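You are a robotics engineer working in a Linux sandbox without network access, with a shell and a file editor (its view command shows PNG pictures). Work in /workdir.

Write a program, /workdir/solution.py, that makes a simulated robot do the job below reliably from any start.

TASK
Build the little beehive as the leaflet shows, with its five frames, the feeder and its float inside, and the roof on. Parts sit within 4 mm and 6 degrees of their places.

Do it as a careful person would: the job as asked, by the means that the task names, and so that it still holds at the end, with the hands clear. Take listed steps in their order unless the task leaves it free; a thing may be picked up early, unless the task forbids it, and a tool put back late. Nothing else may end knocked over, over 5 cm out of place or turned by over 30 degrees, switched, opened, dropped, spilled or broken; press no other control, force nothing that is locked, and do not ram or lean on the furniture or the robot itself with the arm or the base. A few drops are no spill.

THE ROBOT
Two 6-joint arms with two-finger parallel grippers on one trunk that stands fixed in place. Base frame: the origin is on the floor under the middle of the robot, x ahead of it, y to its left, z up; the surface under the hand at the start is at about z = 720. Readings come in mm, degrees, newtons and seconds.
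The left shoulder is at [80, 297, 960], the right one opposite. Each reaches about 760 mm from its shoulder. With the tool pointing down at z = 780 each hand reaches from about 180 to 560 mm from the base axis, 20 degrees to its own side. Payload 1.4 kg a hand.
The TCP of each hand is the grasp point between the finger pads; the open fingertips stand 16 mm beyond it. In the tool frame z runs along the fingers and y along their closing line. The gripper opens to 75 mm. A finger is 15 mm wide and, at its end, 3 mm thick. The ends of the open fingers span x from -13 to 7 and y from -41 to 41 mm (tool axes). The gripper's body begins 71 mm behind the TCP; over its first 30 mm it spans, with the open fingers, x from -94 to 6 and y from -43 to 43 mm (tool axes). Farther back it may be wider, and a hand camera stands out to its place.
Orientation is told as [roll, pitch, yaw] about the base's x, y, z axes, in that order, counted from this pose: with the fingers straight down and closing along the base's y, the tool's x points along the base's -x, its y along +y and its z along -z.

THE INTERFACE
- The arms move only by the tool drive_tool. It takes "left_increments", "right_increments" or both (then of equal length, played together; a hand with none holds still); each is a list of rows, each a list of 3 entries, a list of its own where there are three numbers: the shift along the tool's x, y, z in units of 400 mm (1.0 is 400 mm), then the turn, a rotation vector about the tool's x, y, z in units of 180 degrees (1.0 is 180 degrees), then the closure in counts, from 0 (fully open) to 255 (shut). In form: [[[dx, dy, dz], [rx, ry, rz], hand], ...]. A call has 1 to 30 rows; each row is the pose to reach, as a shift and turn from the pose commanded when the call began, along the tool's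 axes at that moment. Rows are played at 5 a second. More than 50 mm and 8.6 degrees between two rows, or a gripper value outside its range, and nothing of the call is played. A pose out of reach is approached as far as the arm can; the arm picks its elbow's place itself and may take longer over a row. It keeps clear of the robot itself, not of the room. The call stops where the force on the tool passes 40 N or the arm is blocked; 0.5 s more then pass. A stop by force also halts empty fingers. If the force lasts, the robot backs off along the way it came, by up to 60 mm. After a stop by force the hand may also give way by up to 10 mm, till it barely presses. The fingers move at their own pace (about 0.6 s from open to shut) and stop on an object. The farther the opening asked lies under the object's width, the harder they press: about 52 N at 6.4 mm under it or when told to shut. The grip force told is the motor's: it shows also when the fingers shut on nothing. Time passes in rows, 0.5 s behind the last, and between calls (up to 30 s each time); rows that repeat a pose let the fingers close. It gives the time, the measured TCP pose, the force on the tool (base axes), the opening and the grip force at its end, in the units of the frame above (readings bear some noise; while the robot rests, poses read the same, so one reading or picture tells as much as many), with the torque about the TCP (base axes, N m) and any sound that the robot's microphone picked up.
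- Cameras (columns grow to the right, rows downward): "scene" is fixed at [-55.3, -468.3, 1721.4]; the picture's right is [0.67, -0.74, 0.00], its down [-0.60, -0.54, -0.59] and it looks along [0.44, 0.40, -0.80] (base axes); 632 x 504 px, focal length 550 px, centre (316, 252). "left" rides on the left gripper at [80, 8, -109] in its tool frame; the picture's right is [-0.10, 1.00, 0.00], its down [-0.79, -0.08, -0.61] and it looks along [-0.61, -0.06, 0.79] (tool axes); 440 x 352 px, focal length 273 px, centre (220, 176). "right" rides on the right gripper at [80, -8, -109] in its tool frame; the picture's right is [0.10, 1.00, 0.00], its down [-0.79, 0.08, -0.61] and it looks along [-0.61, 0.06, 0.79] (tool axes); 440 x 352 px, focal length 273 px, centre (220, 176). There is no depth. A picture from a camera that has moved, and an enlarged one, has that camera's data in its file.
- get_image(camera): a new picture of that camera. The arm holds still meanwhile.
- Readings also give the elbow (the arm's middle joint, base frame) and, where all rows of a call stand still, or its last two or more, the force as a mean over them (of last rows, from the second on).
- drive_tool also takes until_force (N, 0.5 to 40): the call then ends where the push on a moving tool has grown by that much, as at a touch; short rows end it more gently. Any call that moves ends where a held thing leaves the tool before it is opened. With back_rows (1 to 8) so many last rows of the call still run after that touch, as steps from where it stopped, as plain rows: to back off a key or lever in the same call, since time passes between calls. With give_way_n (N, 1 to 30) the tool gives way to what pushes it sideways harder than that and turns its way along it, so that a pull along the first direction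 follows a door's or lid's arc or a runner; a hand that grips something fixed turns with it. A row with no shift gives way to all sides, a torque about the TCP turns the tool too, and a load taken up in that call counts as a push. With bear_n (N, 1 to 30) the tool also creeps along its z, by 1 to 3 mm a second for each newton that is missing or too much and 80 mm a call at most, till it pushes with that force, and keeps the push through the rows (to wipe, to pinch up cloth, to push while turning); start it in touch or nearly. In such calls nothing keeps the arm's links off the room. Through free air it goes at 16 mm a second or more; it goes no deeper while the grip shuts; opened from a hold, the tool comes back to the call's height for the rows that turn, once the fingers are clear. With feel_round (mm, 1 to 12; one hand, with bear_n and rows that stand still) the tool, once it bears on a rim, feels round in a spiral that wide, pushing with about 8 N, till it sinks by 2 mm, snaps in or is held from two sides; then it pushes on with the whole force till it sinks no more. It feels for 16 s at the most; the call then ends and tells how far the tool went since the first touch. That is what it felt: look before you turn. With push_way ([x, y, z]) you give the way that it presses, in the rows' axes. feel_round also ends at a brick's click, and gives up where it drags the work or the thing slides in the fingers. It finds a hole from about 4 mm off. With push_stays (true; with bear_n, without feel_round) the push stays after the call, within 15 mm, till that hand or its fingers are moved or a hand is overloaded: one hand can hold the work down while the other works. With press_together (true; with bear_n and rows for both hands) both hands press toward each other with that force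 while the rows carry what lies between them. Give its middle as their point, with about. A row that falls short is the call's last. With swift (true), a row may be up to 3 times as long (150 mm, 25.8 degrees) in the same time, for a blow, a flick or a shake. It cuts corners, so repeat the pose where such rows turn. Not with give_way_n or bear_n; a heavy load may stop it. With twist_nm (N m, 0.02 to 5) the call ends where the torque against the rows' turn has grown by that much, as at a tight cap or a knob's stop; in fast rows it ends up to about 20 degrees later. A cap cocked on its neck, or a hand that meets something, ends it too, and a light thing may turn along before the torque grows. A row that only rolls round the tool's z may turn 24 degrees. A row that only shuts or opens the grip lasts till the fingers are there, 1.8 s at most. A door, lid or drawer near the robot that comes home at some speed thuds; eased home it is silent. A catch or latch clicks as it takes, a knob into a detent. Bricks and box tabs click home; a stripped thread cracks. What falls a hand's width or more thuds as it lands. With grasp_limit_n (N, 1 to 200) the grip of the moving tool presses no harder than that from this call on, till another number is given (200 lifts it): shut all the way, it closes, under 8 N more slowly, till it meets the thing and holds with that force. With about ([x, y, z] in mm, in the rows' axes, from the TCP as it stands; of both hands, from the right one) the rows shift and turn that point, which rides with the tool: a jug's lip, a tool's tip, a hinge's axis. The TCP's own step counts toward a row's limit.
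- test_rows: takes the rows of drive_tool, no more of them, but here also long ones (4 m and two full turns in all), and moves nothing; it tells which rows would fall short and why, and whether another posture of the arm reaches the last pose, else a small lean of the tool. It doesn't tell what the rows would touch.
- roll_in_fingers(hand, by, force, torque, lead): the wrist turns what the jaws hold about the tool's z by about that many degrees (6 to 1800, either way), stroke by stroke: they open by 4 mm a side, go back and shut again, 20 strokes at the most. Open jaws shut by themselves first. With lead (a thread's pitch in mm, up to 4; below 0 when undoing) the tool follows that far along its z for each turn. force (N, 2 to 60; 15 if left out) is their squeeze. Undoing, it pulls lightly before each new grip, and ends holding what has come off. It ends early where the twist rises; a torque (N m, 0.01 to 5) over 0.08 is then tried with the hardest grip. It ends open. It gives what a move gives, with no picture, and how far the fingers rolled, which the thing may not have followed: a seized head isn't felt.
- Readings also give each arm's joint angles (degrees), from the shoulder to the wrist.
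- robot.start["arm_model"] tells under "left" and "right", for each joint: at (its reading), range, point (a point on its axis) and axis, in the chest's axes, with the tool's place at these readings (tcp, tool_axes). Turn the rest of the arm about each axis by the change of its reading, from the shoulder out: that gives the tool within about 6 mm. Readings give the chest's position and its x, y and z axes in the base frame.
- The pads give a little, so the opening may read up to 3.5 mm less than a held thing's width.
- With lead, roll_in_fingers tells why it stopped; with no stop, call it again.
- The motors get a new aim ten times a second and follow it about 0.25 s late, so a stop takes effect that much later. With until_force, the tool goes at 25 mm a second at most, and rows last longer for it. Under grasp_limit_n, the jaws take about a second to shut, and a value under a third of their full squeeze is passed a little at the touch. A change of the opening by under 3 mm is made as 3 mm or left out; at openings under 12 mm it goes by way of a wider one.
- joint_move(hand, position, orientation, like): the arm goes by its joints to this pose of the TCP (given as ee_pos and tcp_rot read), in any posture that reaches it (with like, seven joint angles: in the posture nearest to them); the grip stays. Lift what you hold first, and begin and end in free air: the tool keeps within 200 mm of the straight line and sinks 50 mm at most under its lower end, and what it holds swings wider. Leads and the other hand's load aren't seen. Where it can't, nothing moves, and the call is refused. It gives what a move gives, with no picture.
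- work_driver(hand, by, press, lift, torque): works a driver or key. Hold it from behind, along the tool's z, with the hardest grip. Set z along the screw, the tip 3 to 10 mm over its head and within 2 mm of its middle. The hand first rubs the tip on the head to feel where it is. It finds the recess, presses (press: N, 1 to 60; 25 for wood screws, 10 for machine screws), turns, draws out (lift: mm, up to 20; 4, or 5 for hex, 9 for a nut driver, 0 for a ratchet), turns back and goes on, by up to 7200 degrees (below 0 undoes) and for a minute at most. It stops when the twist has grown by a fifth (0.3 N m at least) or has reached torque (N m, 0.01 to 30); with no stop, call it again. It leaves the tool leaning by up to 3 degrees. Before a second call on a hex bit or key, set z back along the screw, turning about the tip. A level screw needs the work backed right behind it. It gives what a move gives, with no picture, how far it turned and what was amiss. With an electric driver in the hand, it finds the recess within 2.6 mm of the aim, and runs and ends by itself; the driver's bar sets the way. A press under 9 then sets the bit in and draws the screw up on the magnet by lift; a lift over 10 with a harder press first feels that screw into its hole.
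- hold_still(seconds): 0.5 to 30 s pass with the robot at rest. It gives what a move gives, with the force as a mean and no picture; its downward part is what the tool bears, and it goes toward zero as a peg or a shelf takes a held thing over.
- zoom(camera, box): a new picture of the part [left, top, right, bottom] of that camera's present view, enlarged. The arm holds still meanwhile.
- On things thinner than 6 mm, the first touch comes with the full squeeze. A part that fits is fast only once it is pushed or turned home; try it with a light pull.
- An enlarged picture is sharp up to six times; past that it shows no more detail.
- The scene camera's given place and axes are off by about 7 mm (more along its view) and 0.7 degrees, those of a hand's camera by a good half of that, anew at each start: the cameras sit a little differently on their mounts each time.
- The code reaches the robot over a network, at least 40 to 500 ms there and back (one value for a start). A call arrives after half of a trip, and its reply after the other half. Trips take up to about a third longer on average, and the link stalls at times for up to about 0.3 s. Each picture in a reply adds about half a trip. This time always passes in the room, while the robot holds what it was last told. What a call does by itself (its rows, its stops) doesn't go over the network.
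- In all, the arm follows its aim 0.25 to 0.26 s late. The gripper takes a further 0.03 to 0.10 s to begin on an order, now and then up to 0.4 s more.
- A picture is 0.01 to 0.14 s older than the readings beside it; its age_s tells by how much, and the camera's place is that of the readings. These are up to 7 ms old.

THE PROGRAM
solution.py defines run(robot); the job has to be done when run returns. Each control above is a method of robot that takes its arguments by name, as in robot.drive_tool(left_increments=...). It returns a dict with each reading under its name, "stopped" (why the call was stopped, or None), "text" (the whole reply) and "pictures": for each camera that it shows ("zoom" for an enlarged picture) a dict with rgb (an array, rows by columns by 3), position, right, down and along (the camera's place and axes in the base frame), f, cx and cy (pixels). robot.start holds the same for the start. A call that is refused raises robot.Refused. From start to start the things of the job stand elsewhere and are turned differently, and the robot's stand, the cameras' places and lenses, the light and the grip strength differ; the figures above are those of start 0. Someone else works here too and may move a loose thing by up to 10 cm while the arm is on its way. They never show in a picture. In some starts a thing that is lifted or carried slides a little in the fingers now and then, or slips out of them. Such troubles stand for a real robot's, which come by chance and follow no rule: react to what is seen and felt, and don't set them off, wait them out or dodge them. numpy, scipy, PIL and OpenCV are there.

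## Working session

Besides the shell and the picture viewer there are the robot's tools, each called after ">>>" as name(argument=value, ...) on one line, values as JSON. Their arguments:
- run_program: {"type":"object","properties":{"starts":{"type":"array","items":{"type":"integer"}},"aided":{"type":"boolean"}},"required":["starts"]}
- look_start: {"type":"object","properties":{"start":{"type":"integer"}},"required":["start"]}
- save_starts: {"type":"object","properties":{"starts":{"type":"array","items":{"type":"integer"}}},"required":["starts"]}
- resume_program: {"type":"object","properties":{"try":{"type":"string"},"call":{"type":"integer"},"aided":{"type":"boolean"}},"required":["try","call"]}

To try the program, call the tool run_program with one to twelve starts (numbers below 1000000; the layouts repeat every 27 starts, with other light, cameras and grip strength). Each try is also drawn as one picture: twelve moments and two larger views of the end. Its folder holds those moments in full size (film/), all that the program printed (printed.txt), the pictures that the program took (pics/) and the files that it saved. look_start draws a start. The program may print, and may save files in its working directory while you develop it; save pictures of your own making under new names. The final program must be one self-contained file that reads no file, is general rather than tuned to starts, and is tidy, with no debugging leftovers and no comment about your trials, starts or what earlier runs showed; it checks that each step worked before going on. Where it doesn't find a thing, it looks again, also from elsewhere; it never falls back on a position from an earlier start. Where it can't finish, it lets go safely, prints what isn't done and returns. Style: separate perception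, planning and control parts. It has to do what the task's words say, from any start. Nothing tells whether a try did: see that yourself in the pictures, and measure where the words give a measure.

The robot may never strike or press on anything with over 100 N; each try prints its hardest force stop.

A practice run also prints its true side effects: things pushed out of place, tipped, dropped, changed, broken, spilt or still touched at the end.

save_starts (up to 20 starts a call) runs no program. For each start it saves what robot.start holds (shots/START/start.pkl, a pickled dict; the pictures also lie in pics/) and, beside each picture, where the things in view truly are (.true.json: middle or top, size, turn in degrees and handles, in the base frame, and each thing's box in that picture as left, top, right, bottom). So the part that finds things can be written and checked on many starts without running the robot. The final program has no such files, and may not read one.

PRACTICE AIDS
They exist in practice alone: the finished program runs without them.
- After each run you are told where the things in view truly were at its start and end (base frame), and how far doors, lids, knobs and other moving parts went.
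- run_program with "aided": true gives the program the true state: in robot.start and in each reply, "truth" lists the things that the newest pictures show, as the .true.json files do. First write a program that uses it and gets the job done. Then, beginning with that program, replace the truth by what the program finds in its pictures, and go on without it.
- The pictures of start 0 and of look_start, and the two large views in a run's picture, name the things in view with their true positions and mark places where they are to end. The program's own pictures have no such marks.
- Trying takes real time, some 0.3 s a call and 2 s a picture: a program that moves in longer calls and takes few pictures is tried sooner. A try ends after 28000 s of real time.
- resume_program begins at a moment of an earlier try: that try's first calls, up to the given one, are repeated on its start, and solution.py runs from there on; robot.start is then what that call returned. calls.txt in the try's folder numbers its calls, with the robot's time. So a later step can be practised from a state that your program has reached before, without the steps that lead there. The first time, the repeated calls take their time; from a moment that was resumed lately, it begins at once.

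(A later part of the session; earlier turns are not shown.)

```bash
cd /workdir && sed -n 1620,1866p solution.py
```

```text
# Planning 2: the leaflet's steps, and which hand takes a part how
# ======================================================================================


class Grips:
    """Ways to hold a thing, as tool poses in its axes, each with a cost in degrees of slack.

    With a skew the open hand comes in rolled and turned by that much, and the thing yields as the fingers shut.
    With slant the hand comes and leaves along its fingers, else from straight above.
    A spot marks the middle of the fingertips; with shallow, their lowest corner. Room is what the open hand must leave around it.
    """

    def __init__(self, width, opening, spots, offsets=(0,), yaws=(0, 180), leans=(-20, -10, 0, 8, 16, 24, 32, 40),
                 rolls=(0,), turns=(0,), slant=False, shallow=False, room=1.2):
        self.width, self.opening, self.shut, self.slant, self.room = width, opening, width - 1.4, slant, room
        self.held, self.open, self.costs = [], [], []
        for spot, offset, yaw, lean, roll, twist in itertools.product(spots, offsets, yaws, leans, rolls, turns):
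            place = spot @ shift(offset, 0, shallow * 6.5 * abs(np.sin(lean * DEG))) @ turn("z", yaw)
            tool = turn("y", -lean) @ DOWN @ shift(0, 0, -16)
            self.held.append(place @ tool)
            self.open.append(place @ turn("z", twist) @ turn("x", roll) @ tool)
            self.costs.append(0.06 * abs(offset) + 0.05 * abs(lean) + 0.4 * abs(roll) + 0.2 * abs(twist))
        self.held, self.open, self.costs = np.array(self.held), np.array(self.open), np.array(self.costs)

    def back(self, tool, distance):
        return tool @ shift(0, 0, -distance) if self.slant else lifted(tool, distance)


class Step:
    """A part, its place in the hive's axes, and its way in.

    The part comes down from stroke above its entry, where it is let go. Rims are the heights above the entry
    at which it meets a narrow opening, each with how exactly it must stand there; guides are the parts that make up
    that opening, and leeway (along the hive's x and y) is how much of their offset the part can make up for.
    Loose marks the hive's axes along which the guides can creep. A part that ends farther from its place than within is set in again.
    """

    def __init__(self, name, grips, place, stroke, rims, guides=(), leeway=(0, 0), entry=None, spins=(0, 180), within=3.3, loose=(0, 0, 0)):
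        self.name, self.grips, self.place, self.stroke, self.rims = name, grips, place, stroke, rims
        self.guides, self.leeway, self.loose = guides, np.array(leeway), np.array(loose)
        self.entry, self.spins, self.within = place if entry is None else entry, turn("z", spins), within

    def fitting(self):
        """For each spin and grip: whether the hand has room in the hive as built so far."""
        built = [(SHAPES["floor"], np.eye(4))] + [(SHAPES[KIND[step.name]], step.place) for step in STEPS[:STEPS.index(self)]]
        hand = hand_points(self.grips.shut)
        return np.array([[clearance(moved(self.entry @ spin @ tool, hand), built, 2) > -0.8 for tool in self.grips.held] for spin in self.spins])


def leaflet():
    across, back = turn("z", 90), turn("z", 180)
    end_wall = Grips(10, 28, [shift(0, 0, 95)], (0, -20, 20))
    long_wall = Grips(10, 28, [shift(0, 0, 96)], (0, -25, 25, -50, 50))
    steps = [Step(f"end wall {k + 1}", end_wall, shift(x, 0, FLOOR_TOP) @ across, 125, [(WALL_HEIGHT, 1)])
             for k, x in enumerate((END_WALL_X, -END_WALL_X))]
    steps += [Step("back wall", long_wall, shift(0, LONG_WALL_Y, FLOOR_TOP), 125, [(WALL_HEIGHT, 1)], spins=[0], within=2.0),
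              Step("front wall", long_wall, shift(0, -LONG_WALL_Y, FLOOR_TOP) @ back, 125, [(WALL_HEIGHT, 1)], spins=[0], within=2.0)]
    # There is no room for a finger between block and wall, so the block goes in leaning and rights itself.
    steps += [Step("entrance block", Grips(12, 32, [shift(0, 0, 21)], (0, -15, 15), leans=range(-32, 33, 8)), shift(0, -88.4, FLOOR_TOP),
                   25, [(6, 0.6)], entry=shift(0, -87.2, 26.8) @ turn("x", 26))]
    # A finger has hardly room between runner and wall, so the runner is let go just above its seat.
    runner, drop = Grips(3.8, 20, [shift(0, 0, 24)], (0, -30, 30), leans=(-16, -8, 0, 8, 16, 24, 32)), 2.5
    for k, (wall, y) in enumerate((("back wall", LONG_WALL_Y - SLOT_Y), ("front wall", SLOT_Y - LONG_WALL_Y))):
        place = shift(0, y, FLOOR_TOP + SLOT_BOTTOM)
        steps += [Step(f"runner {k + 1}", runner, place, 45, [(LEDGE_TOP - SLOT_BOTTOM - drop, 1)], [wall], (0.3, 0), lifted(place, drop))]
    hung = FLOOR_TOP + SLOT_BOTTOM + NOTCH_BOTTOM - LUG_BOTTOM
    hanging = {"stroke": 114, "rims": [(FLOOR_TOP + LEDGE_TOP - hung, 2), (10, 1)],
               "guides": ["runner 1", "runner 2"], "leeway": (0.3, 0), "loose": (1, 0, 0)}
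    frame = Grips(14, 26, [shift(0, 0, 83)], (0, -15, 15))
    steps += [Step(f"frame {k + 1}", frame, shift(30 * k - 75, 0, hung) @ across, **hanging) for k in range(5)]
    steps += [Step("feeder", Grips(22, 34, [shift(0, 0, 80)], (0, -15, 15)), shift(75, 0, hung) @ across, **hanging)]
    # The fingers don't fit into the feeder, so the float is let go with its foot just inside the mouth.
    stick = Grips(12, 32, [shift(0, 0, 6.5)], (0, -20, 20), leans=range(-32, 33, 8), shallow=True)
    steps += [Step("float", stick, shift(75, 0, hung + 4.6) @ across, 28, [], ["feeder"], (0.5, 2), shift(75, 0, hung + 90.6) @ across)]
    battens = [shift(x, 0, 16) @ across for x in (-50, 50)]
    steps += [Step("crown board", Grips(13.6, 34, battens, (0, -20, 20, -40, 40)), shift(0, 0, POST_TOP - 5), 20, [(5, 1)], within=2.2),
              Step("cork", Grips(34, 50, [shift(0, 0, 15.5)], yaws=range(0, 360, 30), leans=range(-24, 33, 8)), shift(0, 0, POST_TOP - 4.2),
                   40, [(10, 1)], ["crown board"], spins=range(0, 360, 90), within=2.8, loose=(1, 1, 0)),
              Step("roof", Grips(18, 38, [shift(0, 0, 54)]), shift(0, 0, 112.5), 52, [(23, 1.5)], ["crown board"])]
    return steps


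STEPS = leaflet()
STEP = {step.name: step for step in STEPS}
ORDER = STEPS[:-3] + STEPS[7:]  # what hangs in the hive is checked again before the crown board covers it
HOVER, LEAST_SLACK = 40.0, 2.0
SWAY = 45.0  # the hand needs room this far along a leaning part's axis, at the same height, to push the part upright

# Where the shut fingertips stand beside a runner's teeth, and the gap that they leave to them.
BESIDE_RUNNER, RUNNER_GAP = Grips(0, 0, [shift(0, y, 24) for y in (-10, 10)], (0, -30, 30, -60, 60), leans=range(-16, 33, 8)), 4.0

# Where the shut fingertips hook behind a batten of a crown board that no grip reaches, and how far they then pull.
BEHIND_BATTEN, PULL = Grips(0, 0, [shift(x, y, 16) for x in (-20, 20) for y in (-25, 25, -48, 48)], yaws=range(0, 360, 10),
                            leans=(35, 48), rolls=(0, -30, 30, -45, 45), shallow=True, room=2.5), 90.0


def tight_grips(z, offsets):
    """Grips for a thin part that stands close to something: the fingers open little, and at the last their backs graze it."""
    return [Grips(12, 20, [shift(0, 0, z)], offsets, leans=range(-30, 41, 10), rolls=(0, -6, 6, -12, 12, -18, 18),
                  slant=True, shallow=True, room=room) for room in (1.5, 0, -1.5)]


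# Leans, turns and slant of the hand for a lid that lies level, and for one that leans on something.
LID_APPROACHES = ((0, 20, 35), (0, -15, 15), False), (range(-30, 46, 15), [0], True)

# Grips that need only bring a part to a better spot on the bench, the roomiest first.
ROUGH_GRIPS = {
    "entrance block": [Grips(12, 38, [shift(0, 0, 16)], (0, -28, 28), leans=range(-30, 31, 15),
                             rolls=(0, -12, 12, -24, 24), turns=(0, -25, 25), slant=True), *tight_grips(22, (0, -14, 14, -28, 28))],
    "float": [Grips(12, 34, [shift(0, 0, 6.5)], (0, -20, 20, -38, 38), leans=range(-30, 31, 15),
                    rolls=(0, -10, 10, -18, 18), turns=(0, -25, 25), slant=True), *tight_grips(5, (0, -20, 20, -38, 38))],
    "cork": [Grips(34, 48, [shift(0, 0, 14)], yaws=range(0, 360, 15), leans=range(-32, 41, 8), rolls=(0, -10, 10), slant=True)],
    "crown board": [Grips(13.6, 30, [shift(x, 0, z) @ turn("z", 90) for x in (-50, 50) for z in (17, 21)], (0, -45, 45), leans=leans,
                          rolls=(0, -13, 13, -26, 26), turns=turns, slant=slant) for leans, turns, slant in LID_APPROACHES],
    "roof": [Grips(18, 38, [shift(0, 0, z) for z in (55, 59)], leans=leans, rolls=(0, -10, 10, -20, 20), turns=turns, slant=slant)
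             for leans, turns, slant in LID_APPROACHES],
}


def turning_grips(width, x, z, roll, yaws=(0, 180), turns=(0, -25, 25)):
    """Grips near the edge of a toppled part that stays on top; the hand leans one way to take it, the other way to set it down."""
    return Grips(width, width + 22, [shift(x, 0, z)], yaws=yaws, leans=range(-55, 56, 5), rolls=(0, -roll, roll), turns=turns,
                 slant=True, shallow=True)


TURNING_GRIPS = {
    SHAPES["cork leaning"]: turning_grips(34, 0, 12.5, 12),
    SHAPES["cork on its side"]: turning_grips(34, 3.5, 11, 12),
    SHAPES["cork upside down"]: turning_grips(24, 0, 15, 8, range(0, 360, 30), [0]),
    SHAPES["entrance block on end"]: turning_grips(12, 2, 58, 12),
    SHAPES["entrance block upside down"]: turning_grips(12, 22, 13, 20),
    SHAPES["entrance block on its side"]: turning_grips(30, 24, 4.5, 6),
}


def slack_over(arm, tools, rise):
    """The slack that an arm has both at these tool poses and so far above them."""
    return np.minimum(arm.slack(tools), arm.slack(lifted(tools, rise)))


def slack_at(arm, entries, grasps, stroke, up=UP):
    """The slack that an arm has both at a part's entry and at the start of its stroke, which runs along this axis of the part."""
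    return np.minimum(arm.slack(entries @ grasps), arm.slack(entries @ shift(*stroke * up) @ grasps))


def ease(slack):
    """How easy a move is; slack beyond a dozen degrees adds little."""
    return np.minimum(slack, 12 + 0.2 * (slack - 12))


def grasps_at_hand(belief, thing, grips, gone=()):
    """For each hand that reaches the thing as it lies: which of the grips it can take, their slack and their cost."""
    for side, arm in belief.arms.items():
        tools = thing.pose @ grips.open
        slack = np.minimum(arm.slack(tools), arm.slack(grips.back(tools, HOVER)))
        cramped = thing.parent is not None and arm.slack(lifted(tools, thing.shape.bounds[1, 2] + 15)) < LEAST_SLACK
        space = Space(belief, side, grips.opening, ignore=gone).alone()
        ranked = [k for k in np.argsort(grips.costs - ease(slack)) if slack[k] > LEAST_SLACK]
        clear = (k for k in ranked if all(space.room(grips.back(tools[k], distance), 3) > grips.room for distance in (0, HOVER, HOVER / 2)))
        free = list(itertools.islice(clear, 200))
        if free:
            yield side, np.array(free), slack[free], (grips.costs + 2.0 * cramped)[free]


def rough_grips(belief, thing, gone=()):
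    """Those sets of a part's rough grips of which a hand can take any."""
    return (grips for grips in ROUGH_GRIPS[thing.name] if any(grasps_at_hand(belief, thing, grips, gone)))


def within_reach(belief, thing):
    """Whether a hand can take a part by a rough grip with slack to spare, once the hive is out of its way."""
    hive = belief.family(belief.things["floor"])
    return any(slack.max() > 12 for grips in ROUGH_GRIPS[thing.name] for _, _, slack, _ in grasps_at_hand(belief, thing, grips, hive))


class Transfer:
    """A hand, its grip of a part, how it steps aside in lifting, which target it goes to, and the tool's way there."""

    def __init__(self, side, grips, grip, sidestep=np.eye(4), target=0, way=()):
        self.side, self.grips, self.grip, self.sidestep, self.target, self.way = side, grips, grip, sidestep, target, way
        self.open, self.held = grips.open[grip], grips.held[grip]


def repeats(failed, side, tool):
    """The cost of a grip for being like those of the failed transfers."""
    return sum(6.0 * (plan.side == side and gap(plan.open, tool)[1] < 13) for plan in failed)


def sidestep_for(belief, thing):
    """The least shift that takes a part, raised a little, out from under the platform."""
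    skin = moved(lifted(thing.pose, 10), SKIN[thing.shape])
    others = [(other.shape, other.pose) for other in belief.known() if other is not thing]
    for far, bearing in itertools.product((0, 20, 40, 60, 85), (0, 45, -45, 90, -90)):
        offset = far * np.array([np.cos(bearing * DEG), np.sin(bearing * DEG), 0])
        if clearance(skin + offset + [0, 0, 90], TRUNK, 12) > 10 and (not far or clearance(skin + offset, others, 8) > 6):
            return shift(*offset)
    return np.eye(4)


def way_off(tool):
    """How the opened fingers are drawn off a part."""
    back = tool @ shift(0, 0, -10)
    return back, lifted(back, HOVER - 10)


def has_room(belief, side, thing, grips, goal, sway):
    """Whether the hand fits where it lets a part go, if only just in the hive, and can leave."""
    tight = Space(belief, side, grips.shut, ignore=belief.family(thing)).alone()
    wide = Space(belief, side, grips.opening, ignore=belief.family(thing) + belief.family(belief.things["floor"])).alone()
    return all(tight.room(tool, 3) > -1.3 and all(wide.room(T, 6) > 4 for T in (lifted(tool, 5), *way_off(tool)))
               for tool in [goal] + [shift(*sway) @ goal] * bool(np.abs(sway).max() > 5))


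def plan_transfer(belief, thing, grips, targets, target_costs, stroke, failed, suits=lambda target: True, up=UP):
    """The easiest way to bring a thing down onto one of these poses (base frame) that suits, unlike the failed ways; or None."""
    options = []
    for side, free, slack, costs in grasps_at_hand(belief, thing, grips):
        costs = costs + [repeats(failed, side, tool) for tool in grips.open[free]]
        both = np.minimum(slack, slack_at(belief.arms[side], targets[:, None], grips.held[free], stroke, up))
        merit = np.where(both > LEAST_SLACK, ease(both) - costs - target_costs[:, None], -np.inf)
        options += [(merit[target, k], side, free[k], target) for target in range(len(targets))
                    for k in np.argsort(-merit[target])[:max(3, 200 // len(targets))] if merit[target, k] > -np.inf]
    sidestep = sidestep_for(belief, thing)
    for _, side, grip, target in sorted(options, key=lambda option: -option[0])[:500]:
        start, goal = thing.pose @ grips.open[grip], targets[target] @ grips.held[grip]
        raised, hover = sidestep @ grips.back(start, HOVER), targets[target] @ shift(*stroke * up) @ grips.held[grip]
        sway = SWAY * targets[target, :2, :3] @ up
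        if belief.arms[side].slack(raised) > 0 and has_room(belief, side, thing, grips, goal, sway) and suits(target):
            way = Space(belief, side, grips.width, thing, grips.held[grip]).alone().route(raised, hover)
            if way is not None:
                return Transfer(side, grips, grip, sidestep, target, [start, raised] + way + [goal])
    return None


# ======================================================================================
# Planning 3: where the hive should stand. No one site suits both arms for every step,
# so the hive is slid on the bench when the steps to come are easier elsewhere.
# ======================================================================================

OUTLINE = np.array([T[:2, 3] for a, b in itertools.pairwise(
    [(-117, 87), (117, 87), (117, -87), (70, -87), (70, -125), (-70, -125), (-70, -87), (-117, -87), (-117, 87)])
    for T in between(shift(*a), shift(*b), 10, 1)])
HAND_CORNERS = np.array([(x, y, z) for x, half, z in ((-94, 44, -62), (9, 44, -62), (-94, 44, -105), (9, 44, -105),
                                                       (-150, 36, -130), (-150, 36, -200), (102, 24, -103))
                         for y in (-half, half)], float)
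```

```bash
cd /workdir && sed -n 2860,3325p solution.py
```

```text
# ======================================================================================


class Builder:
    def __init__(self, robot):
        self.belief = Belief(robot.start)
        self.eyes = Eyes(robot, self.belief)
        self.hands = {side: Hand(robot, self.belief, side) for side in SIDES}
        self.scout = Scout(self.belief, self.eyes, self.hands)
        self.handler = Handler(self.belief, self.eyes, self.scout)
        self.things, self.floor = self.belief.things, self.belief.things["floor"]
        self.placed = {}  # for each part in the hive: its place, the way round that it was set in
        self.homes = {}  # for each part taken from the bench: where it stood
        self.failed = []  # the transfers that came to nothing in this step
        self.shunned = {step.name: [] for step in STEPS}

    # ---- setting a part in

    def target(self, step, pose):
        """Where a pose of the plan (hive axes) truly lies, given how the guides of this step sit in the hive."""
        if not step.guides:
            return self.floor.pose @ pose
        plans = np.array([self.placed[name] for name in step.guides])
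        actual = [inv(self.floor.pose) @ self.things[name].pose @ inv(plan) for name, plan in zip(step.guides, plans)]
        if len(actual) == 1:
            guided = actual[0] @ pose
        else:
            lugs = np.array([[pose[0, 3], plan[1, 3], pose[2, 3]] for plan in plans])
            back, front = (moved(T, lug) - lug for T, lug in zip(actual, lugs))
            skew = np.arctan2(front[0] - back[0], lugs[0, 1] - lugs[1, 1]) / DEG
            guided = shift(*(back + front) * (0.5, 0, 0.5)) @ pose @ turn("z", skew)
        return self.floor.pose @ shift(*np.clip((pose - guided)[:2, 3], -step.leeway, step.leeway)) @ guided

    def offset(self, step):
        """How far (mm, degrees) a part is from its place."""
        thing = self.things[step.name]
        if step.name not in self.placed or thing.lost or self.floor not in thing.line:
            return np.inf, np.inf
        place, middle = self.floor.pose @ self.placed[step.name], shift(*thing.shape.middle)
        if step.name == "cork":
            return gap(place @ middle, thing.pose @ middle)[0], np.arccos(min(thing.pose[2, 2], 1)) / DEG
        distance, angle = gap(place @ middle, thing.pose @ middle)
        return distance, angle - 4 * (KIND[step.name] == "runner")  # a runner that leans is righted before the frames go in

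    def unsettle(self, share):
        """The parts in the hive may have shifted by this share of their play, and the long walls with all that hangs between them."""
        parts = [self.things[name] for name in self.placed if self.floor in self.things[name].line]
        for part in parts:
            self.belief.loosen(part, share * spread(*PLAY[KIND[part.name]]))
        sliding = [part for part in parts if KIND[part.name] in ("back wall", "front wall", "frame", "feeder")]
        self.belief.loosen_alike(sliding, share * self.floor.pose[:3, 0])

    def plan(self, step):
        thing = self.things[step.name]
        spins = step.spins
        if self.floor in thing.line:
            spins = np.array([min(spins, key=lambda spin: gap(self.floor.pose @ step.entry @ spin, thing.pose)[1])])
        plan = plan_transfer(self.belief, thing, step.grips, self.floor.pose @ step.entry @ spins, np.zeros(len(spins)), step.stroke, self.failed)
        return plan, plan and spins[plan.target]

    def take(self, thing, plan, stage=None):
        """Has the other hand make way, and takes a thing as planned."""
        keep_off = room_for(plan.side, plan.way[::max(1, len(plan.way) // 8)] + plan.way[-1:], thing, plan.held)
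        self.handler.clear_for(plan.side, keep_off, stage)
        if thing.parent is None and not thing.fallen:
            self.homes[thing] = thing.pose
        self.failed.append(plan)
        try:
            self.handler.take(self.hands[plan.side], thing, plan)
        except Missed:
            self.look_again(self.hands[plan.side], thing)
            raise
        thing.fallen = False
        if stage is not None and self.handler.watcher is None:
            self.handler.clear_for(plan.side, keep_off, stage)

    def right_block(self, hand):
        """Pushes the top of the leaning block toward the wall with the shut fingertips, so that it drops home."""
        tips = inv(self.floor.pose) @ hand.pose @ shift(0, 0, 16)

        def at(y, z):
            return self.floor.pose @ shift(-tips[0, 3], y - tips[1, 3], z - tips[2, 3]) @ tips @ shift(0, 0, -16)

        hand.grip(0)
        hand.move((at(-115, 62), hand.SLOW))
        hand.learn(0.7)
        hand.move((at(-115, 60), hand.SLOW), (at(-113, 42), hand.SLOW), (at(-99, 42), hand.CREEP), (at(-108, 44), hand.CREEP),
                  (at(-112, 85), hand.SLOW), jolt=0.1)

    def lean(self, step, cameras, in_doubt):
        """How far (degrees) pictures show a runner leaning away from its wall; mostly not at all, or as far as its slot lets it."""
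        runner = self.things[step.name]
        upright = inv(runner.parent.pose) @ self.target(step, self.placed[step.name])
        upright[0, 3] = runner.local[0, 3]
        leaning = upright @ turn("x", 5.5 * np.sign(step.place[1, 3] * self.placed[step.name][1, 1]))
        guesses = [(runner.parent, pose, spread(*PLAY["runner"])) for pose in (upright, leaning)[::-1 if in_doubt else 1]]
        self.eyes.choose([self.eyes.take(camera, surrounds(runner, 35)) for camera in cameras], runner, guesses)
        return gap(upright, runner.local)[1]

    def right_runner(self, step, laden):
        """Pushes a leaning runner upright with the shut fingertips; under frames it may lean a little."""
        runner, cameras = self.things[step.name], (*SIDES, "scene")
        for attempt in range(3):
            if self.lean(step, cameras, in_doubt=attempt == 0) < (4.4 if laden else 2.8):
                return
            options = [(cost - ease(slack), side, grip) for side, *free in grasps_at_hand(self.belief, runner, BESIDE_RUNNER)
                       for grip, slack, cost in zip(*free)]
            if not options:
                return
            _, side, grip = min(options)
            hand, tool, cameras = self.hands[side], BESIDE_RUNNER.held[grip], (side, "scene")
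            self.handler.clear_for(side, ())
            self.handler.reach(hand, runner, tool, BESIDE_RUNNER)
            pushed = self.target(step, self.placed[step.name]) @ shift(0, -np.sign(tool[1, 3]) * RUNNER_GAP, 0) @ tool
            hand.move((pushed, (1.5, 1.5)), (pushed, hand.CREEP), (lifted(runner.pose @ tool, 3), hand.CREEP), (lifted(pushed, HOVER), hand.SLOW))

    def creep(self, step):
        """How far a step's guides have crept from their places (hive axes)."""
        crept = [(inv(self.floor.pose) @ self.things[name].pose - self.placed[name])[:3, 3] for name in step.guides]
        return step.loose * np.sum(crept, axis=0) / max(len(crept), 1)

    def centre_guides(self, hand, step, berth):
        """Draws a step's guides back to their places by the held part that sits in them."""
        way = -self.creep(step) / np.linalg.norm(self.creep(step))
        for _ in range(4):
            raised = lifted(berth.entry(), 2.5) @ inv(hand.load.local)
            hand.move((shift(*self.floor.pose[:3, :3] @ (way - self.creep(step))) @ raised, hand.CREEP), jolt=0.1)
            hand.learn(0.7)
            self.unsettle(0.7)
            self.handler.look(hand, berth, 0.1)
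            if way @ self.creep(step) > -0.7:
                break
        self.handler.align(hand, berth, 1, 1.2)
        self.handler.seat(hand, berth)

    def check_place(self, hand, step, released):
        """Looks whether a part has come to rest in its seat, or where it was let go (hive axes)."""
        thing, play = self.things[step.name], spread(*PLAY[KIND[step.name]])
        parent = self.things[step.guides[0]] if len(step.guides) == 1 and step.name != "roof" else self.floor
        seat = self.target(step, self.placed[step.name])
        seat = seat @ step_within(twist_of(inv(seat) @ self.floor.pose @ released), play)
        self.eyes.loosen(self.floor, 0.1)
        self.unsettle(0.4)
        self.handler.refind(hand, thing, [(parent, inv(parent.pose) @ seat, play), (self.floor, released, spread(2, 3))], step.name == "float")

    def install(self, step):
        thing = self.things[step.name]
        plan, spin = self.plan(step)
        if plan is None:
            self.shunned[step.name].append(self.floor.pose)
            raise NoWay(f"no way to bring the {step.name} to its place")
        self.unsettle(0.4)
        hand = self.hands[plan.side]
        berth = Berth(self.floor, lambda: self.target(step, step.entry) @ spin, step.stroke, step.rims, step.entry is step.place)
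        moments = [lifted(berth.entry(), rim) for rim, _ in step.rims[:1]] + [berth.entry()]
        self.take(thing, plan, Stage(self.belief, plan.side, thing, plan.held, moments, step.grips.width))
        self.handler.set_down(hand, berth)
        if np.abs(self.creep(step)).max() > 1.4:
            self.centre_guides(hand, step, berth)
        if KIND[step.name] == "runner":
            self.handler.let_go(hand, self.floor, 11, shift(*-4.5 * np.sign(step.place[1, 3]) * self.floor.pose[:3, 1]))
        else:
            self.handler.let_go(hand, self.floor, 5 if step.name in ("entrance block", "float") else 10)
        self.placed[step.name], released = step.place @ spin, thing.local
        if step.name != "entrance block":
            return self.check_place(hand, step, released)
        for _ in range(3):
            self.right_block(hand)
            self.check_place(hand, step, released)
            if not 4 < self.offset(step)[1] < 35:
                return

    # ---- making room

    def is_easy(self, step, slack=6):
        plan = self.plan(step)[0]
        return plan is not None and self.belief.arms[plan.side].slack(np.array(plan.way[-2:])).min() > slack

    def would_be_easy(self, step, spot, site):
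        """Whether a step would be easy with its part lying near this spot and the hive at this site."""
        thing, results = self.things[step.name], []
        before = thing.local, self.floor.local
        for error in (-4, 4):
            thing.local, self.floor.local = spot @ shift(0, error), site
            results.append(all(results) and self.is_easy(step))
        thing.local, self.floor.local = before
        return all(results)

    def pull_nearer(self, board):
        """Pulls the crown board toward the robot with the shut fingertips, for as long as it lies too far out for a good grip."""
        for _ in range(4):
            plan = None if board.fallen or within_reach(self.belief, board) else plan_pull(self.belief, board)
            if plan is None:
                return
            side, tool, way = plan
            hand = self.hands[side]
            self.handler.clear_for(side, ())
            self.handler.reach(hand, board, tool, BEHIND_BATTEN)
            hand.move((shift(*way) @ hand.pose, (5, 1.5)), jolt=0.1)
            self.look_again(hand, board)
            self.scout.locate([board])

    def set_aside(self, step, path):
        """Takes a part out of the hive's path, if possible to a spot from which its step will be easy."""
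        thing = self.things[step.name]
        spots, costs, handy = spots_aside(self.belief, step, path)
        suits = functools.cache(lambda k: handy[k] and self.would_be_easy(step, spots[k], path[-1]))
        for grips in rough_grips(self.belief, thing):
            transfer = functools.partial(plan_transfer, self.belief, thing, grips, spots, costs, HOVER, self.failed)
            plan = transfer(suits) or transfer()
            if plan is not None:
                break
        else:
            self.shunned[step.name].append(self.floor.pose)
            raise NoWay(f"no way to set the {step.name} aside")
        self.take(thing, plan)
        self.handler.set_on_bench(self.hands[plan.side], spots[plan.target], grips.opening - grips.width)
        self.failed.pop()

    def slide(self, step, path):
        """Slides the hive along a path to a step's site, with a new grip wherever the arm's reach ends."""
        while len(path) > 1:
            plan = plan_slide(self.belief, path)
            if plan is None:
                self.shunned[step.name].append(path[-1])
                raise NoWay("no way to slide the hive")
            side, handle, grips, grasp, reach = plan
            hand = self.hands[side]
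            self.handler.clear_for(side, ())
            self.handler.grasp(hand, handle, inv(handle.pose) @ self.floor.pose @ grasp, grips)
            grasp = inv(self.floor.pose) @ hand.pose
            through = hand.drag([T @ grasp for a, b in itertools.pairwise(path[:reach]) for T in between(a, b, 10, 5.5)])
            self.handler.stand(self.floor, hand.pose @ inv(grasp), 0.6)
            self.unsettle(1.0)
            hand.grip(grips.opening)
            hand.rise(HOVER)
            self.handler.sight(hand, self.floor)
            if not through:
                raise Jammed("the hive has caught on something")
            path = path[reach - 1:]

    def prepare(self, steps):
        """Moves the hive and small parts as needed for the first of these steps and those after it."""
        if steps[0].name == "crown board":
            self.pull_nearer(self.things["crown board"])
        if steps[0].name in LIDS and self.things[steps[0].name].fallen:  # it may lean on the hive, which has to stay
            if self.is_easy(steps[0], 0):
                return
            self.set_aside(steps[0], self.floor.pose[None])
        if steps[0].name in (STEPS[0].name, "crown board") or not self.is_easy(steps[0]):
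            path, aside = Sites(self.belief, self.shunned).choose(steps)
            for step in steps:
                if self.things[step.name] in aside:
                    self.set_aside(step, path)
            self.slide(steps[0], path)
            for slack in (6, 0):  # one hand may have to pass the part on to the other
                if steps[0].name in ROUGH_GRIPS and not self.is_easy(steps[0], slack):
                    self.set_aside(steps[0], self.floor.pose[None])

    # ---- when something goes wrong

    def look_again(self, hand, thing):
        """Doubts the place of a part that the fingers have missed."""
        hand.rise(HOVER)
        hand.learn(1.0)
        if self.floor in thing.line:
            self.check_place(hand, STEP[thing.name], inv(self.floor.pose) @ thing.pose)
        else:
            self.belief.lose(thing, fallen=thing.name in SMALL)

    def stand_up(self, thing):
        """Turns a part that has toppled back upright, a quarter turn at a time at the most."""
        for _ in range(7):
            if not isinstance(thing.shape, Toppled):
                return
            found = plan_turn(self.belief, thing, self.failed)
            if found is None:
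                break
            plan, shape, T, spot = found
            self.take(thing, plan)
            self.belief.reframe(thing, shape, T)
            self.homes[thing], thing.fallen = spot, True
            self.handler.set_on_bench(self.hands[plan.side], spot, 22)
            self.failed.pop()
            self.scout.confirm(thing, plan.side)
            if thing.lost:
                self.scout.locate([thing])
        raise NoWay(f"no way to stand the {thing.name} up")

    def put_back(self, hand):
        """Returns the load to where it lay on the bench, or to its rack, by way of the other hand if need be."""
        thing = hand.load
        if thing.name in LOOSE:
            return self.handler.set_on_bench(hand, self.homes[thing], 14)
        slot = Slot(self.belief, thing)
        for _ in range(4):
            grasp = inv(thing.local)
            seat = slot.seat_for(hand.side, grasp, hand.opening)
            if seat is not None:
                break
            giver, hand = hand, self.hands[other_side(hand.side)]
            self.handler.hand_over(giver, hand, slot)
        else:
            raise NoWay(f"no way to put the {thing.name} back")
        berth = Berth(slot.rack, lambda: slot.rack.pose @ seat, slot.stroke, [(slot.depth, 1)])
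        moments = [berth.above(slot.depth), berth.entry()]
        way = between(hand.pose, lifted(moments[0] @ grasp, 100), 60, 30) + [pose @ grasp for pose in moments]
        self.handler.clear_for(hand.side, room_for(hand.side, way, thing, grasp), Stage(self.belief, hand.side, thing, grasp, moments, hand.opening))
        self.handler.set_down(hand, berth)
        self.handler.let_go(hand, slot.rack, 10)
        self.belief.loosen(thing, self.belief.IN_RACK)

    def trace(self, thing):
        """Searches for a large part that has fallen, and notes if it has come to rest in its place or in its slot."""
        step = STEP[thing.name]
        seats = [(self.floor, place) for place in step.place @ step.spins]
        if thing.name in SLOTS:
            slot = Slot(self.belief, thing)
            seats += [(slot.rack, seat) for seat in slot.seats]
        self.scout.trace(thing, [parent.pose @ seat for parent, seat in seats])
        for parent, seat in seats:
            if (np.array(gap(parent.pose @ seat, thing.pose)) < (4, 4)).all():
                if parent is self.floor:
                    self.placed[thing.name] = seat
                return self.belief.attach(thing, parent)

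    def rescue(self, thing):
        """Brings a part that has fallen back to its rack."""
        plan = plan_rescue(Slot(self.belief, thing), self.failed)
        if plan is None:
            raise Lost(f"no way to take up the {thing.name} as it lies")
        hand = self.hands[plan.side]
        self.handler.clear_for(plan.side, ())
        self.failed.append(plan)
        try:
            self.handler.hold(hand, thing, plan)
        except Missed:
            hand.move((plan.grips.back(hand.pose, HOVER), hand.SLOW))
            self.belief.lose(thing)
            raise
        hand.move((lifted(hand.pose, 10), hand.CREEP), jolt=0.1)
        hand.rise(HOVER)
        self.eyes.explain(self.handler.pictures(hand, thing), [thing])
        for other in self.belief.in_racks():
            if other.local[2, 2] < np.cos(2 * DEG):  # it rights itself, now that it is free
                self.belief.put(other, other.parent, SLOTS[other.name][1], spread(0.7, (2, 0.1, 0.1)))
        self.put_back(hand)

    def find_dropped(self, hand):
        """Looks for the load that has slipped out: in its place or caught above it, back in its rack, or on the bench below."""
        thing, hand.load = hand.load, None
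        step = STEP[thing.name]
        self.belief.attach(thing, None)
        hand.rise(20)
        spin = min(step.spins, key=lambda spin: gap(self.floor.pose @ step.place @ spin, thing.pose)[1])
        away = np.linalg.norm((thing.pose - self.floor.pose @ step.place)[:2, 3])
        guesses = []
        if away < 130:
            self.placed[step.name] = step.place @ spin
            stops = [step.place] + [lifted(step.entry, rim) for rim, _ in step.rims or [(3, 0)]]
            guesses += [(self.floor, stop @ spin, spread(3, 3)) for stop in stops]
        if thing.name in SMALL:
            if not guesses or isinstance(thing.shape, Toppled):
                return self.belief.lose(thing, fallen=True)
            self.belief.put(thing, *guesses[0])
            return self.handler.refind(hand, thing, guesses, dark=thing.name == "float" and away < 8)
        if thing.name in SLOTS:
            rack = self.things[SLOTS[thing.name][0]]
            seat = min(Slot(self.belief, thing).seats, key=lambda seat: gap(rack.pose @ seat, thing.pose)[1])
            guesses += [(rack, seat @ shift(0, 0, abs(tilt)) @ turn("y", tilt), spread(3, 3)) for tilt in (0, 6, -6)]
        else:
            guesses += [(None, on_table(*thing.pose[:2, 3], yaw_of(thing.pose)), self.eyes.NUDGE + spread((0, 0, 2), (2, 2, 0)))]
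        before = self.belief.snapshot()
        self.belief.put(thing, *guesses[0])
        if not self.eyes.choose(self.handler.pictures(hand, thing, thorough=True), thing, guesses, 0.68)[0]:
            self.belief.restore(before)
            self.belief.lose(thing)
        thing.fallen = thing.name in LIDS and thing.parent is None

    def recover(self):
        """Leaves both hands empty and clear, and every part found and upright."""
        for hand in self.hands.values():
            if hand.load is None and hand.pose[2, 3] < TABLE + POST_TOP + 20:
                if hand.closure == 255 and hand.opening > 2:
                    hand.grip(hand.opening + 10)
                hand.rise(HOVER)
                hand.learn(1.0)
            if hand.load is not None and not hand.has_dropped:
                with contextlib.suppress(Dropped):
                    self.put_back(hand)
            if hand.load is not None:
                self.find_dropped(hand)
        for lid in map(self.things.get, LIDS):
            if lid.lost and lid.fallen:
                with contextlib.suppress(Lost):
                    self.trace(lid)
        missing = [self.things[name] for name in LOOSE if self.things[name].lost]
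        if missing:
            self.scout.locate(missing)
        for thing in map(self.things.get, SLOTS):
            if thing.lost:
                self.trace(thing)
            if thing.parent is None:
                self.rescue(thing)
        for name in SMALL:
            self.stand_up(self.things[name])

    # ---- the steps in their order

    def do(self, step):
        """Sets a part in, again and again if need be, till it is seen to sit in its place."""
        self.failed, troubled = [], False
        for attempt in range(9):
            try:
                if troubled or self.things[step.name].lost:
                    self.recover()
                troubled, (distance, angle) = False, self.offset(step)
                if distance < (step.within if attempt < 3 else 3.8) and angle < 4.8:
                    return
                if attempt == 8 or (distance < 6 and self.plan(step)[0] is None):
                    break
                if self.floor not in self.things[step.name].line:
                    self.prepare([later for later in STEPS[STEPS.index(step):] if self.floor not in self.things[later.name].line])
                if KIND[step.name] == "frame":
                    for name in step.guides:
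                        self.right_runner(STEP[name], laden="frame 1" in self.placed)
                self.install(step)
                self.failed.clear()
            except Lost:
                raise
            except Trouble as trouble:
                print(trouble)
                if isinstance(trouble, (Moved, Dropped, Blocked)):
                    del self.failed[-1:]
                self.scout.elbow_room += 20 * isinstance(trouble, Blocked)
                troubled = True
        distance, angle = self.offset(step)
        if distance > 6 or angle > 9:
            raise Trouble(f"the {step.name} isn't in its place")
        print(f"the {step.name} stays {distance:.1f} mm and {angle:.1f} degrees from its place")

    def build(self):
        self.scout.survey()
        for step in ORDER:
            self.do(step)

    def leave(self):
        """Leaves both hands empty and clear of the work, as far as that can be done."""
        for side, hand in self.hands.items():
            try:
                if hand.load is not None:
                    self.handler.lay_down(hand)
                hand.rise(HOVER)
                self.scout.park(side)
            except Trouble as trouble:
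                print(trouble)


def run(robot):
    builder = Builder(robot)
    try:
        builder.build()
        print("the hive is built; mm from their places:", ", ".join(f"{step.name}: {builder.offset(step)[0]:.1f}" for step in STEPS))
    except (Trouble, robot.Refused, np.linalg.LinAlgError) as trouble:
        print(f"giving up, {trouble}; not done:", ", ".join(step.name for step in STEPS if builder.offset(step)[0] > 4))
    builder.leave()
```

```bash
cd /workdir && sed -n 2103,2232p solution.py; sed -n 283,366p solution.py; sed -n 2680,2733p solution.py
```

```text
# ======================================================================================
# Planning 4: bringing a fallen part back to its rack. It is taken wherever the fingers
# get at it, and passed from hand to hand till it is held so that it goes into its slot.
# ======================================================================================


def edge_spots(z, spacing, roll=0):
    return [shift(k * spacing, 0, z) @ turn("x", roll) for k in range(-2, 3)]


def end_spots(x, heights):
    return [shift(sign * x, 0, z) @ turn("y", 90 * sign) for sign in (-1, 1) for z in heights]


def face_spots(places, tips, z, faces=(-1, 1)):
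    """Spots for fingers that come at a face, with their tips so far short of the part's middle plane."""
    return [shift(x, face * tips, z) @ turn("x", -90 * face) for x in places for face in faces]


# Where a kind of part can be held, and its width there: its top edge, its bottom edge, its ends, and what juts from a face.
HOLDS = {
    "end wall": [(10, edge_spots(101, 26)), (10, edge_spots(14, 26, 180)), (10, end_spots(55, (20, 58, 95)))],
    "runner": [(3.8, edge_spots(22, 30)), (3.8, edge_spots(10, 35, 180)), (3.8, end_spots(78, [10])),
               (30, face_spots(range(-60, 61, 30), -2.2, 15))],
    "frame": [(14, edge_spots(83, 27)), (14, edge_spots(9, 15, 180)), (20, end_spots(45, (20, 45, 68))), (7.5, face_spots((-66, 66), -3, 89.2))],
    "feeder": [(22, edge_spots(80, 22)), (22, edge_spots(13, 22, 180)), (22, end_spots(42, (20, 45, 68))), (7.3, face_spots((-66, 66), -3, 89.2))],
}
HOLDS["back wall"] = HOLDS["front wall"] = [(10, edge_spots(101, 40)), (10, edge_spots(14, 11, 180)), (10, end_spots(85, (20, 48))),
                                            (20, face_spots((-75, -40, 40, 75), 8.5, 77.9, [-1]))]


@functools.cache
def rescue_grips(kind, hold, margin, room):
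    """The grips at one of a kind's holds that come in clear of the part itself."""
    (width, spots), part = HOLDS[kind][hold], [(SHAPES[kind], np.eye(4))]
    by_edges = (kind, hold) == ("runner", 3)  # its thin edges would swivel in the corners of steeply leaning fingers
    grips = Grips(width, width + margin, spots, leans=range(-18, 19, 6) if by_edges else range(-45, 46, 15), slant=True, shallow=hold == 3, room=room)
    hand = hand_points(grips.opening)
    clear = [all(clearance(moved(grips.back(tool, back), hand), part, 4) > 3 for back in range(0, 25, 4)) for tool in grips.open]
    grips.held, grips.open, grips.costs = grips.held[clear], grips.open[clear], grips.costs[clear]
    return grips


class Slot:
    """A part's slot in its rack: the poses in which the part fits it, its depth, and the stroke that leads into it."""

    def __init__(self, belief, thing):
        name, local = SLOTS[thing.name]
        self.belief, self.thing, self.rack = belief, thing, belief.things[name]
        self.seats = local @ STEP[thing.name].spins
        self.depth = self.rack.shape.bounds[1, 2] - RACK_SEAT
        self.stroke = self.depth + 16

    def slack(self, side, grasps):
        """For each seat and grasp: the slack that an arm has on the way in."""
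        return slack_at(self.belief.arms[side], (self.rack.pose @ self.seats)[:, None], grasps, self.stroke)

    def seat_for(self, side, grasp, width):
        """The seat (rack axes) at which a hand can best let the part go, or None."""
        space, slack = Space(self.belief, side, width + 10, ignore=[self.thing]).alone(), self.slack(side, grasp[None])[:, 0]
        fitting = (k for k in np.argsort(-slack) if slack[k] > LEAST_SLACK and space.room(self.rack.pose @ self.seats[k] @ grasp, 3) > 0)
        return next((self.seats[k] for k in fitting), None)

    def merits(self, side, grasps, width):
        """What each grasp is worth, in degrees of slack, for leading straight to the slot."""
        slacks = self.slack(side, grasps).max(0)
        return np.array([8 + min(slack, 10) if slack > LEAST_SLACK and self.seat_for(side, grasp, width) is not None else 0
                         for slack, grasp in zip(slacks, grasps)])


def meeting_poses(shape):
    """Poses for a part in the free air between the two arms."""
    x, y, z, yaw, pitch, roll = (g.ravel() for g in np.meshgrid((340, 420), (-120, 0, 120), (970, 1040), range(0, 360, 15),
                                                                range(-40, 41, 20), range(-75, 76, 25)))
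    poses = turn("z", yaw) @ turn("y", pitch) @ turn("x", roll)
    poses[:, :3, 3] = np.c_[x, y, z] - poses[:, :3, :3] @ shape.middle
    return poses


def plan_meeting(slot, giver, grasp, width, grips, merits):
    """Where a hand with this grasp should offer a part, and by which of these grips, with their merits, the other takes it; or None."""
    belief, thing, taker, poses = slot.belief, slot.thing, other_side(giver), meeting_poses(slot.thing.shape)
    apart = np.array([clearance(moved(tool, hand_points(grips.opening)), hand_shapes(grasp, width + 16), 75) for tool in grips.held])
    giving = np.minimum(*(belief.arms[giver].slack(poses @ grasp @ shift(0, 0, -back)) for back in (0, HOVER)))
    poses, giving = poses[giving > 6], giving[giving > 6]
    taking = np.minimum(*(belief.arms[taker].slack(poses[:, None] @ grips.held @ shift(0, 0, -back)) for back in (0, HOVER)))
    both = np.minimum(giving[:, None], taking)
    merit = ease(both) + merits + apart / 6 - grips.costs
    merit[(both < 6) | (apart < Space.ARM_GAP + 10) | (merits <= 0)] = -np.inf
    offering = Space(belief, giver, width, thing, grasp).alone()
    fetching = Space(belief, taker, grips.opening, ignore=[thing])
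    for k, grip in zip(*np.unravel_index(np.argsort(-merit, axis=None)[:400], merit.shape)):
        fetching.other_arm = arm_shapes(giver, poses[k] @ grasp, width)
        if merit[k, grip] > -np.inf and offering.room(poses[k] @ grasp) > 30:
            if all(fetching.room(grips.back(poses[k] @ grips.held[grip], back)) > 10 for back in (0, HOVER)):
                return poses[k], grips, grip
    return None


def plan_hand_over(slot, giver, grasp, width):
    """A meeting at which the other hand gets a grip that leads to the slot, or else one that leaves the part's top edge free; or None."""
    top, *others = (rescue_grips(KIND[slot.thing.name], hold, 22, 1.5) for hold in range(3))
    choices = [(top, slot.merits(other_side(giver), top.held, top.width))] + [(grips, np.ones(len(grips.held))) for grips in others]
    return next(filter(None, (plan_meeting(slot, giver, grasp, width, *choice) for choice in choices)), None)


def plan_rescue(slot, failed):
    """The best way to take a fallen part up, unlike the failed ways: roomy, and if possible straight to its slot; or None."""
    belief, thing, kind, options = slot.belief, slot.thing, KIND[slot.thing.name], []
    top = rescue_grips(kind, 0, 22, 1.5)
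    relay = {side: 5 * slot.merits(other_side(side), top.held, top.width).any() for side in SIDES}
    for hold, (cost, margin, room) in itertools.product(range(len(HOLDS[kind])), ((0, 18, 1.5), (5, 10, -1), (16, 8, -3.5))):
        grips = rescue_grips(kind, hold, margin, room)
        for side, free, slack, costs in grasps_at_hand(belief, thing, grips):
            slack = np.minimum(slack, belief.arms[side].slack(lifted(thing.pose @ grips.held[free], HOVER)))
            off_middle = np.linalg.norm(grips.held[free, :3, 3] - thing.shape.middle, axis=1)
            merit = ease(slack) + np.maximum(slot.merits(side, grips.held[free], grips.width), relay[side]) - costs - off_middle / 25
            options += [(merit[k] - cost - repeats(failed, side, grips.open[grip]), side, grips, grip) for k, grip in enumerate(free)]
    for _, side, grips, grip in sorted(options, key=lambda option: -option[0])[:40]:
        grasp = grips.held[grip]
        if Space(belief, side, grips.opening).alone().route(PARKED[side], grips.back(thing.pose @ grasp, HOVER)):
            if slot.seat_for(side, grasp, grips.width) is not None or plan_hand_over(slot, side, grasp, grips.width):
                return Transfer(side, grips, grip)
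    return None


# ======================================================================================
# Control 1: one arm
# ======================================================================================
    return [b for a in np.arange(9, 90, 12) * DEG for b in block(radius * np.cos(a), radius * np.sin(a), z, material)]


FLOOR_TOP, POST_TOP, WALL_HEIGHT = 14.7, 129.7, 115.0
END_WALL_X, LONG_WALL_Y, SLOT_Y = 106.3, 76.3, 12.05
LEDGE_TOP, SLOT_BOTTOM, NOTCH_BOTTOM, LUG_BOTTOM = 87.9, 78.2, 20.0, 85.5


def floor_boxes():
    z = (FLOOR_TOP, POST_TOP)
    post = [((101.3, 117), (71.3, 87), z, "wood"), ((95.4, 101.3), (81.7, 87), z, "wood"),
            ((111.7, 117), (65.4, 71.3), z, "wood"), ((95.4, 100.7), (65.4, 70.7), z, "wood")]
    holder = [((40.6, 47.9), (-101, -83.5), (FLOOR_TOP, 30.3), "wood"),
              ((34.3, 40.6), (-101, -95.9), (FLOOR_TOP, 30.3), "wood")]
    landing = [((-70, 70), (-125.2, -87), (0, FLOOR_TOP), "wood")]
    return block(117, 87, (0, FLOOR_TOP), "wood") + landing + mirrored(post, "xy") + mirrored(holder, "x")


def long_wall_boxes(material):
    z = (67.9, LEDGE_TOP)
    ledge = [((-92.5, 92.5), (-9.9, -5), z, "pine"), ((-92.5, 92.5), (-18, -14.2), z, "pine"),
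             ((-90.7, 90.7), (-14.2, -9.9), (z[0], SLOT_BOTTOM), "pine")]
    return block(99, 5, (0, WALL_HEIGHT), material) + ledge + mirrored([((90.7, 92.5), (-14.2, -9.9), z, "pine")], "x")


def runner_boxes():
    teeth = [((max(-90, x - 7.2), min(90, x + 7.2)), (-1.9, 1.9), (NOTCH_BOTTOM, 30), "steel") for x in range(-90, 91, 30)]
    return block(90, 1.9, (0, NOTCH_BOTTOM), "steel") + teeth


SHAPES = {
    "floor": Shape(floor_boxes()),
    "end wall": Shape(block(69, 5, (0, WALL_HEIGHT), "white")),
    "back wall": Shape(long_wall_boxes("white")),
    "front wall": Shape(long_wall_boxes("blue")),
    "entrance block": Shape(block(40, 6, (8.6, 30), "red") + mirrored([((10.2, 40), (-6, 6), (0, 8.6), "red")], "x")),
    "runner": Shape(runner_boxes()),
    "frame": Shape(block(69, 7, (LUG_BOTTOM, 93), "pine") + block(49, 1.5, (6, LUG_BOTTOM), "comb") + block(49, 7, (-0.5, 6), "pine")
                   + mirrored([((49, 55), (-10, 10), (-0.5, 84.6), "pine")], "x")),
    "feeder": Shape(block(52, 8, (0, 4), "green") + mirrored([((-54.3, 54.3), (8, 11), (0, 92.8), "green")], "y")
                    + mirrored([((52, 54.3), (-8, 8), (0, 92.8), "green"), ((54.3, 69), (-7, 7), (LUG_BOTTOM, 92.8), "green")], "x")),
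    "float": Shape(block(48, 6, (0, 12), "pine")),
    "crown board": Shape(block(116, 86, (5.2, 11.2), "pine") + mirrored([((43.2, 56.8), (-60, 60), (11.2, 28), "wood")], "x")),
    "cork": Shape(disc(17, (11, 24), "cork") + disc(12, (0, 11), "cork"), ring(16.8, 23.9) + ring(16.8, 11.3) + ring(11.5, 0.4)),
    "roof": Shape(block(127, 97, (0, 48.5), "felt") + block(90, 9, (48.5, 68), "wood")),
    "wall rack": Shape([((-113, 113), (-13.7, 141.3), (0, 35.5), "wood")]),
    "runner rack": Shape([((-104, 104), (-10.5, 44), (0, 17.5), "wood")]),
    "frame rack": Shape([((-69, 69), (-220.4, 18.7), (0, 17.3), "wood")]),
}

# The other ways in which a small part may lie after a fall.
SHAPES["cork leaning"] = Toppled(SHAPES["cork"], 60)
SHAPES["cork on its side"] = Toppled(SHAPES["cork"], 90)
SHAPES["cork upside down"] = Toppled(SHAPES["cork on its side"], 90)
SHAPES["entrance block on end"] = Toppled(SHAPES["entrance block"], 90)
SHAPES["entrance block upside down"] = Toppled(SHAPES["entrance block on end"], 90)
SHAPES["entrance block on its side"] = Toppled(SHAPES["entrance block on end"], 90, 90)

# How far a part strays in its seat (standard deviations: mm along, and degrees about, its axes).
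PLAY = {
    "end wall": ((1.2, 0.3, 0.1), (0.25, 0.1, 0.2)), "back wall": ((1.2, 0.3, 0.1), (0.25, 0.1, 0.2)),
    "front wall": ((1.2, 0.3, 0.1), (0.25, 0.1, 0.2)), "entrance block": ((0.5, 0.9, 0.1), (0.5, 0.1, 0.8)),
    "runner": ((0.4, 0.3, 0.15), (1.0, 0.1, 0.1)), "frame": ((1.4, 0.6, 0.2), (0.4, 0.1, 0.5)),
    "feeder": ((1.4, 0.6, 0.2), (0.4, 0.1, 0.5)), "float": ((2.5, 1.2, 1), (0.5, 0.5, 1)),
    "crown board": ((1, 1, 0.2), (0.1, 0.1, 0.5)), "cork": ((0.7, 0.7, 0.5), (0.5, 0.5, 0.5)), "roof": ((2, 2, 0.5), (0.2, 0.2, 1)),
}

# What stands in each rack: name, kind and the place of its slot.
RACKS = {
    "wall rack": [("back wall", "back wall", 0), ("front wall", "front wall", 53.1),
                  ("end wall 1", "end wall", 90.3), ("end wall 2", "end wall", 127.4)],
    "runner rack": [("runner 1", "runner", 0), ("runner 2", "runner", 33)],
    "frame rack": [(f"frame {k + 1}", "frame", -40.05 * k) for k in range(5)] + [("feeder", "feeder", -200.25)],
}
RACK_SEAT = 8.0
SLOTS = {name: (rack, shift(0, y, RACK_SEAT)) for rack, slots in RACKS.items() for name, _, y in slots}
# Counted from the runner rack: the bench's front edge, its ends, and the space that is left to the leaflet and the props.
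BENCH_FRONT, BENCH_ENDS = -250.0, (-925.0, 565.0)
BACKDROP = Shape([((125 + 0.45 * z, 600), (-560, 60), (z, z + 50), "table") for z in range(0, 300, 50)]
                 + [((230, 600), (-900, -560), (0, 300), "table")], [])
SMALL, LIDS = ("entrance block", "float", "cork"), ("roof", "crown board")
LOOSE = ("floor", *LIDS, *SMALL)
KIND = {name: kind for slots in RACKS.values() for name, kind, _ in slots} | {name: name for name in LOOSE}

            raise Missed(f"the {hand.side} hand can't get at the {thing.name}")

    def grasp(self, hand, thing, tool, grips):
        self.reach(hand, thing, tool, grips)
        hand.grip(0)
        if not -3.6 < hand.opening - grips.width < 2.5:
            hand.grip(grips.opening)
            raise Missed(f"the fingers didn't shut on the {thing.name}")

    def hold(self, hand, thing, plan):
        """Grips a thing, which from then on is this hand's load."""
        self.grasp(hand, thing, plan.open, plan.grips)
        self.belief.attach(thing, hand.model)
        hand.load, hand.hold = thing, hand.opening
        pads, skew = plan.held @ shift(0, 0, 10), gap(plan.open, plan.held)[1]
        self.belief.loosen(thing, spread(np.array([0.7, 1.5, 0.7]) + skew / 8, np.array([1, 0.7, 1]) + skew / 4), pads)
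        self.belief.observe(thing, hand.model, inv(plan.held), spread((np.inf, 0.3, np.inf), (0.4, np.inf, 0.3)), pads)

    def take(self, hand, thing, plan):
        """Grips a thing and lifts it clear."""
        self.hold(hand, thing, plan)
        low, high = plan.grips.back(hand.pose, 10), plan.grips.back(hand.pose, HOVER)
        hand.move((low, hand.CREEP), (plan.sidestep @ low, hand.SLOW), (plan.sidestep @ high, hand.SLOW), jolt=0.1)
        self.eyes.look(hand.side, [thing])

    def hand_over(self, giver, taker, slot):
        """Passes the load to the other hand."""
        thing, meeting = giver.load, plan_hand_over(slot, giver.side, inv(giver.load.local), giver.opening)
        if meeting is None:
            raise NoWay(f"no way to pass the {thing.name} on")
        pose, grips, grip = meeting
        self.clear_for(giver.side, ())
        giver.travel(pose @ inv(thing.local))
        self.eyes.explain(self.pictures(giver, thing), [thing])
        try:
            self.hold(taker, thing, Transfer(taker.side, grips, grip))
        except Missed:
            taker.move((grips.back(taker.pose, HOVER), taker.SLOW))
            self.eyes.loosen(thing, 0.5)
            raise
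        giver.load = None
        giver.grip(giver.hold + 16, (grips.back(giver.pose, HOVER), giver.SLOW))
        self.eyes.explain([self.eyes.take(side) for side in SIDES], [thing])

    def let_go(self, hand, parent, leeway, aside=np.eye(4)):
        """Opens the fingers by this much and draws them off, stepping aside if one of them has no room to open."""
        thing, hand.load = hand.load, None
        self.belief.attach(thing, parent)
        start = aside @ hand.pose
        hand.grip(hand.hold + leeway, *zip((start, *way_off(start)), (hand.CREEP, hand.CREEP, hand.SLOW)))
        hand.learn(0.8)

    # ---- setting down
```

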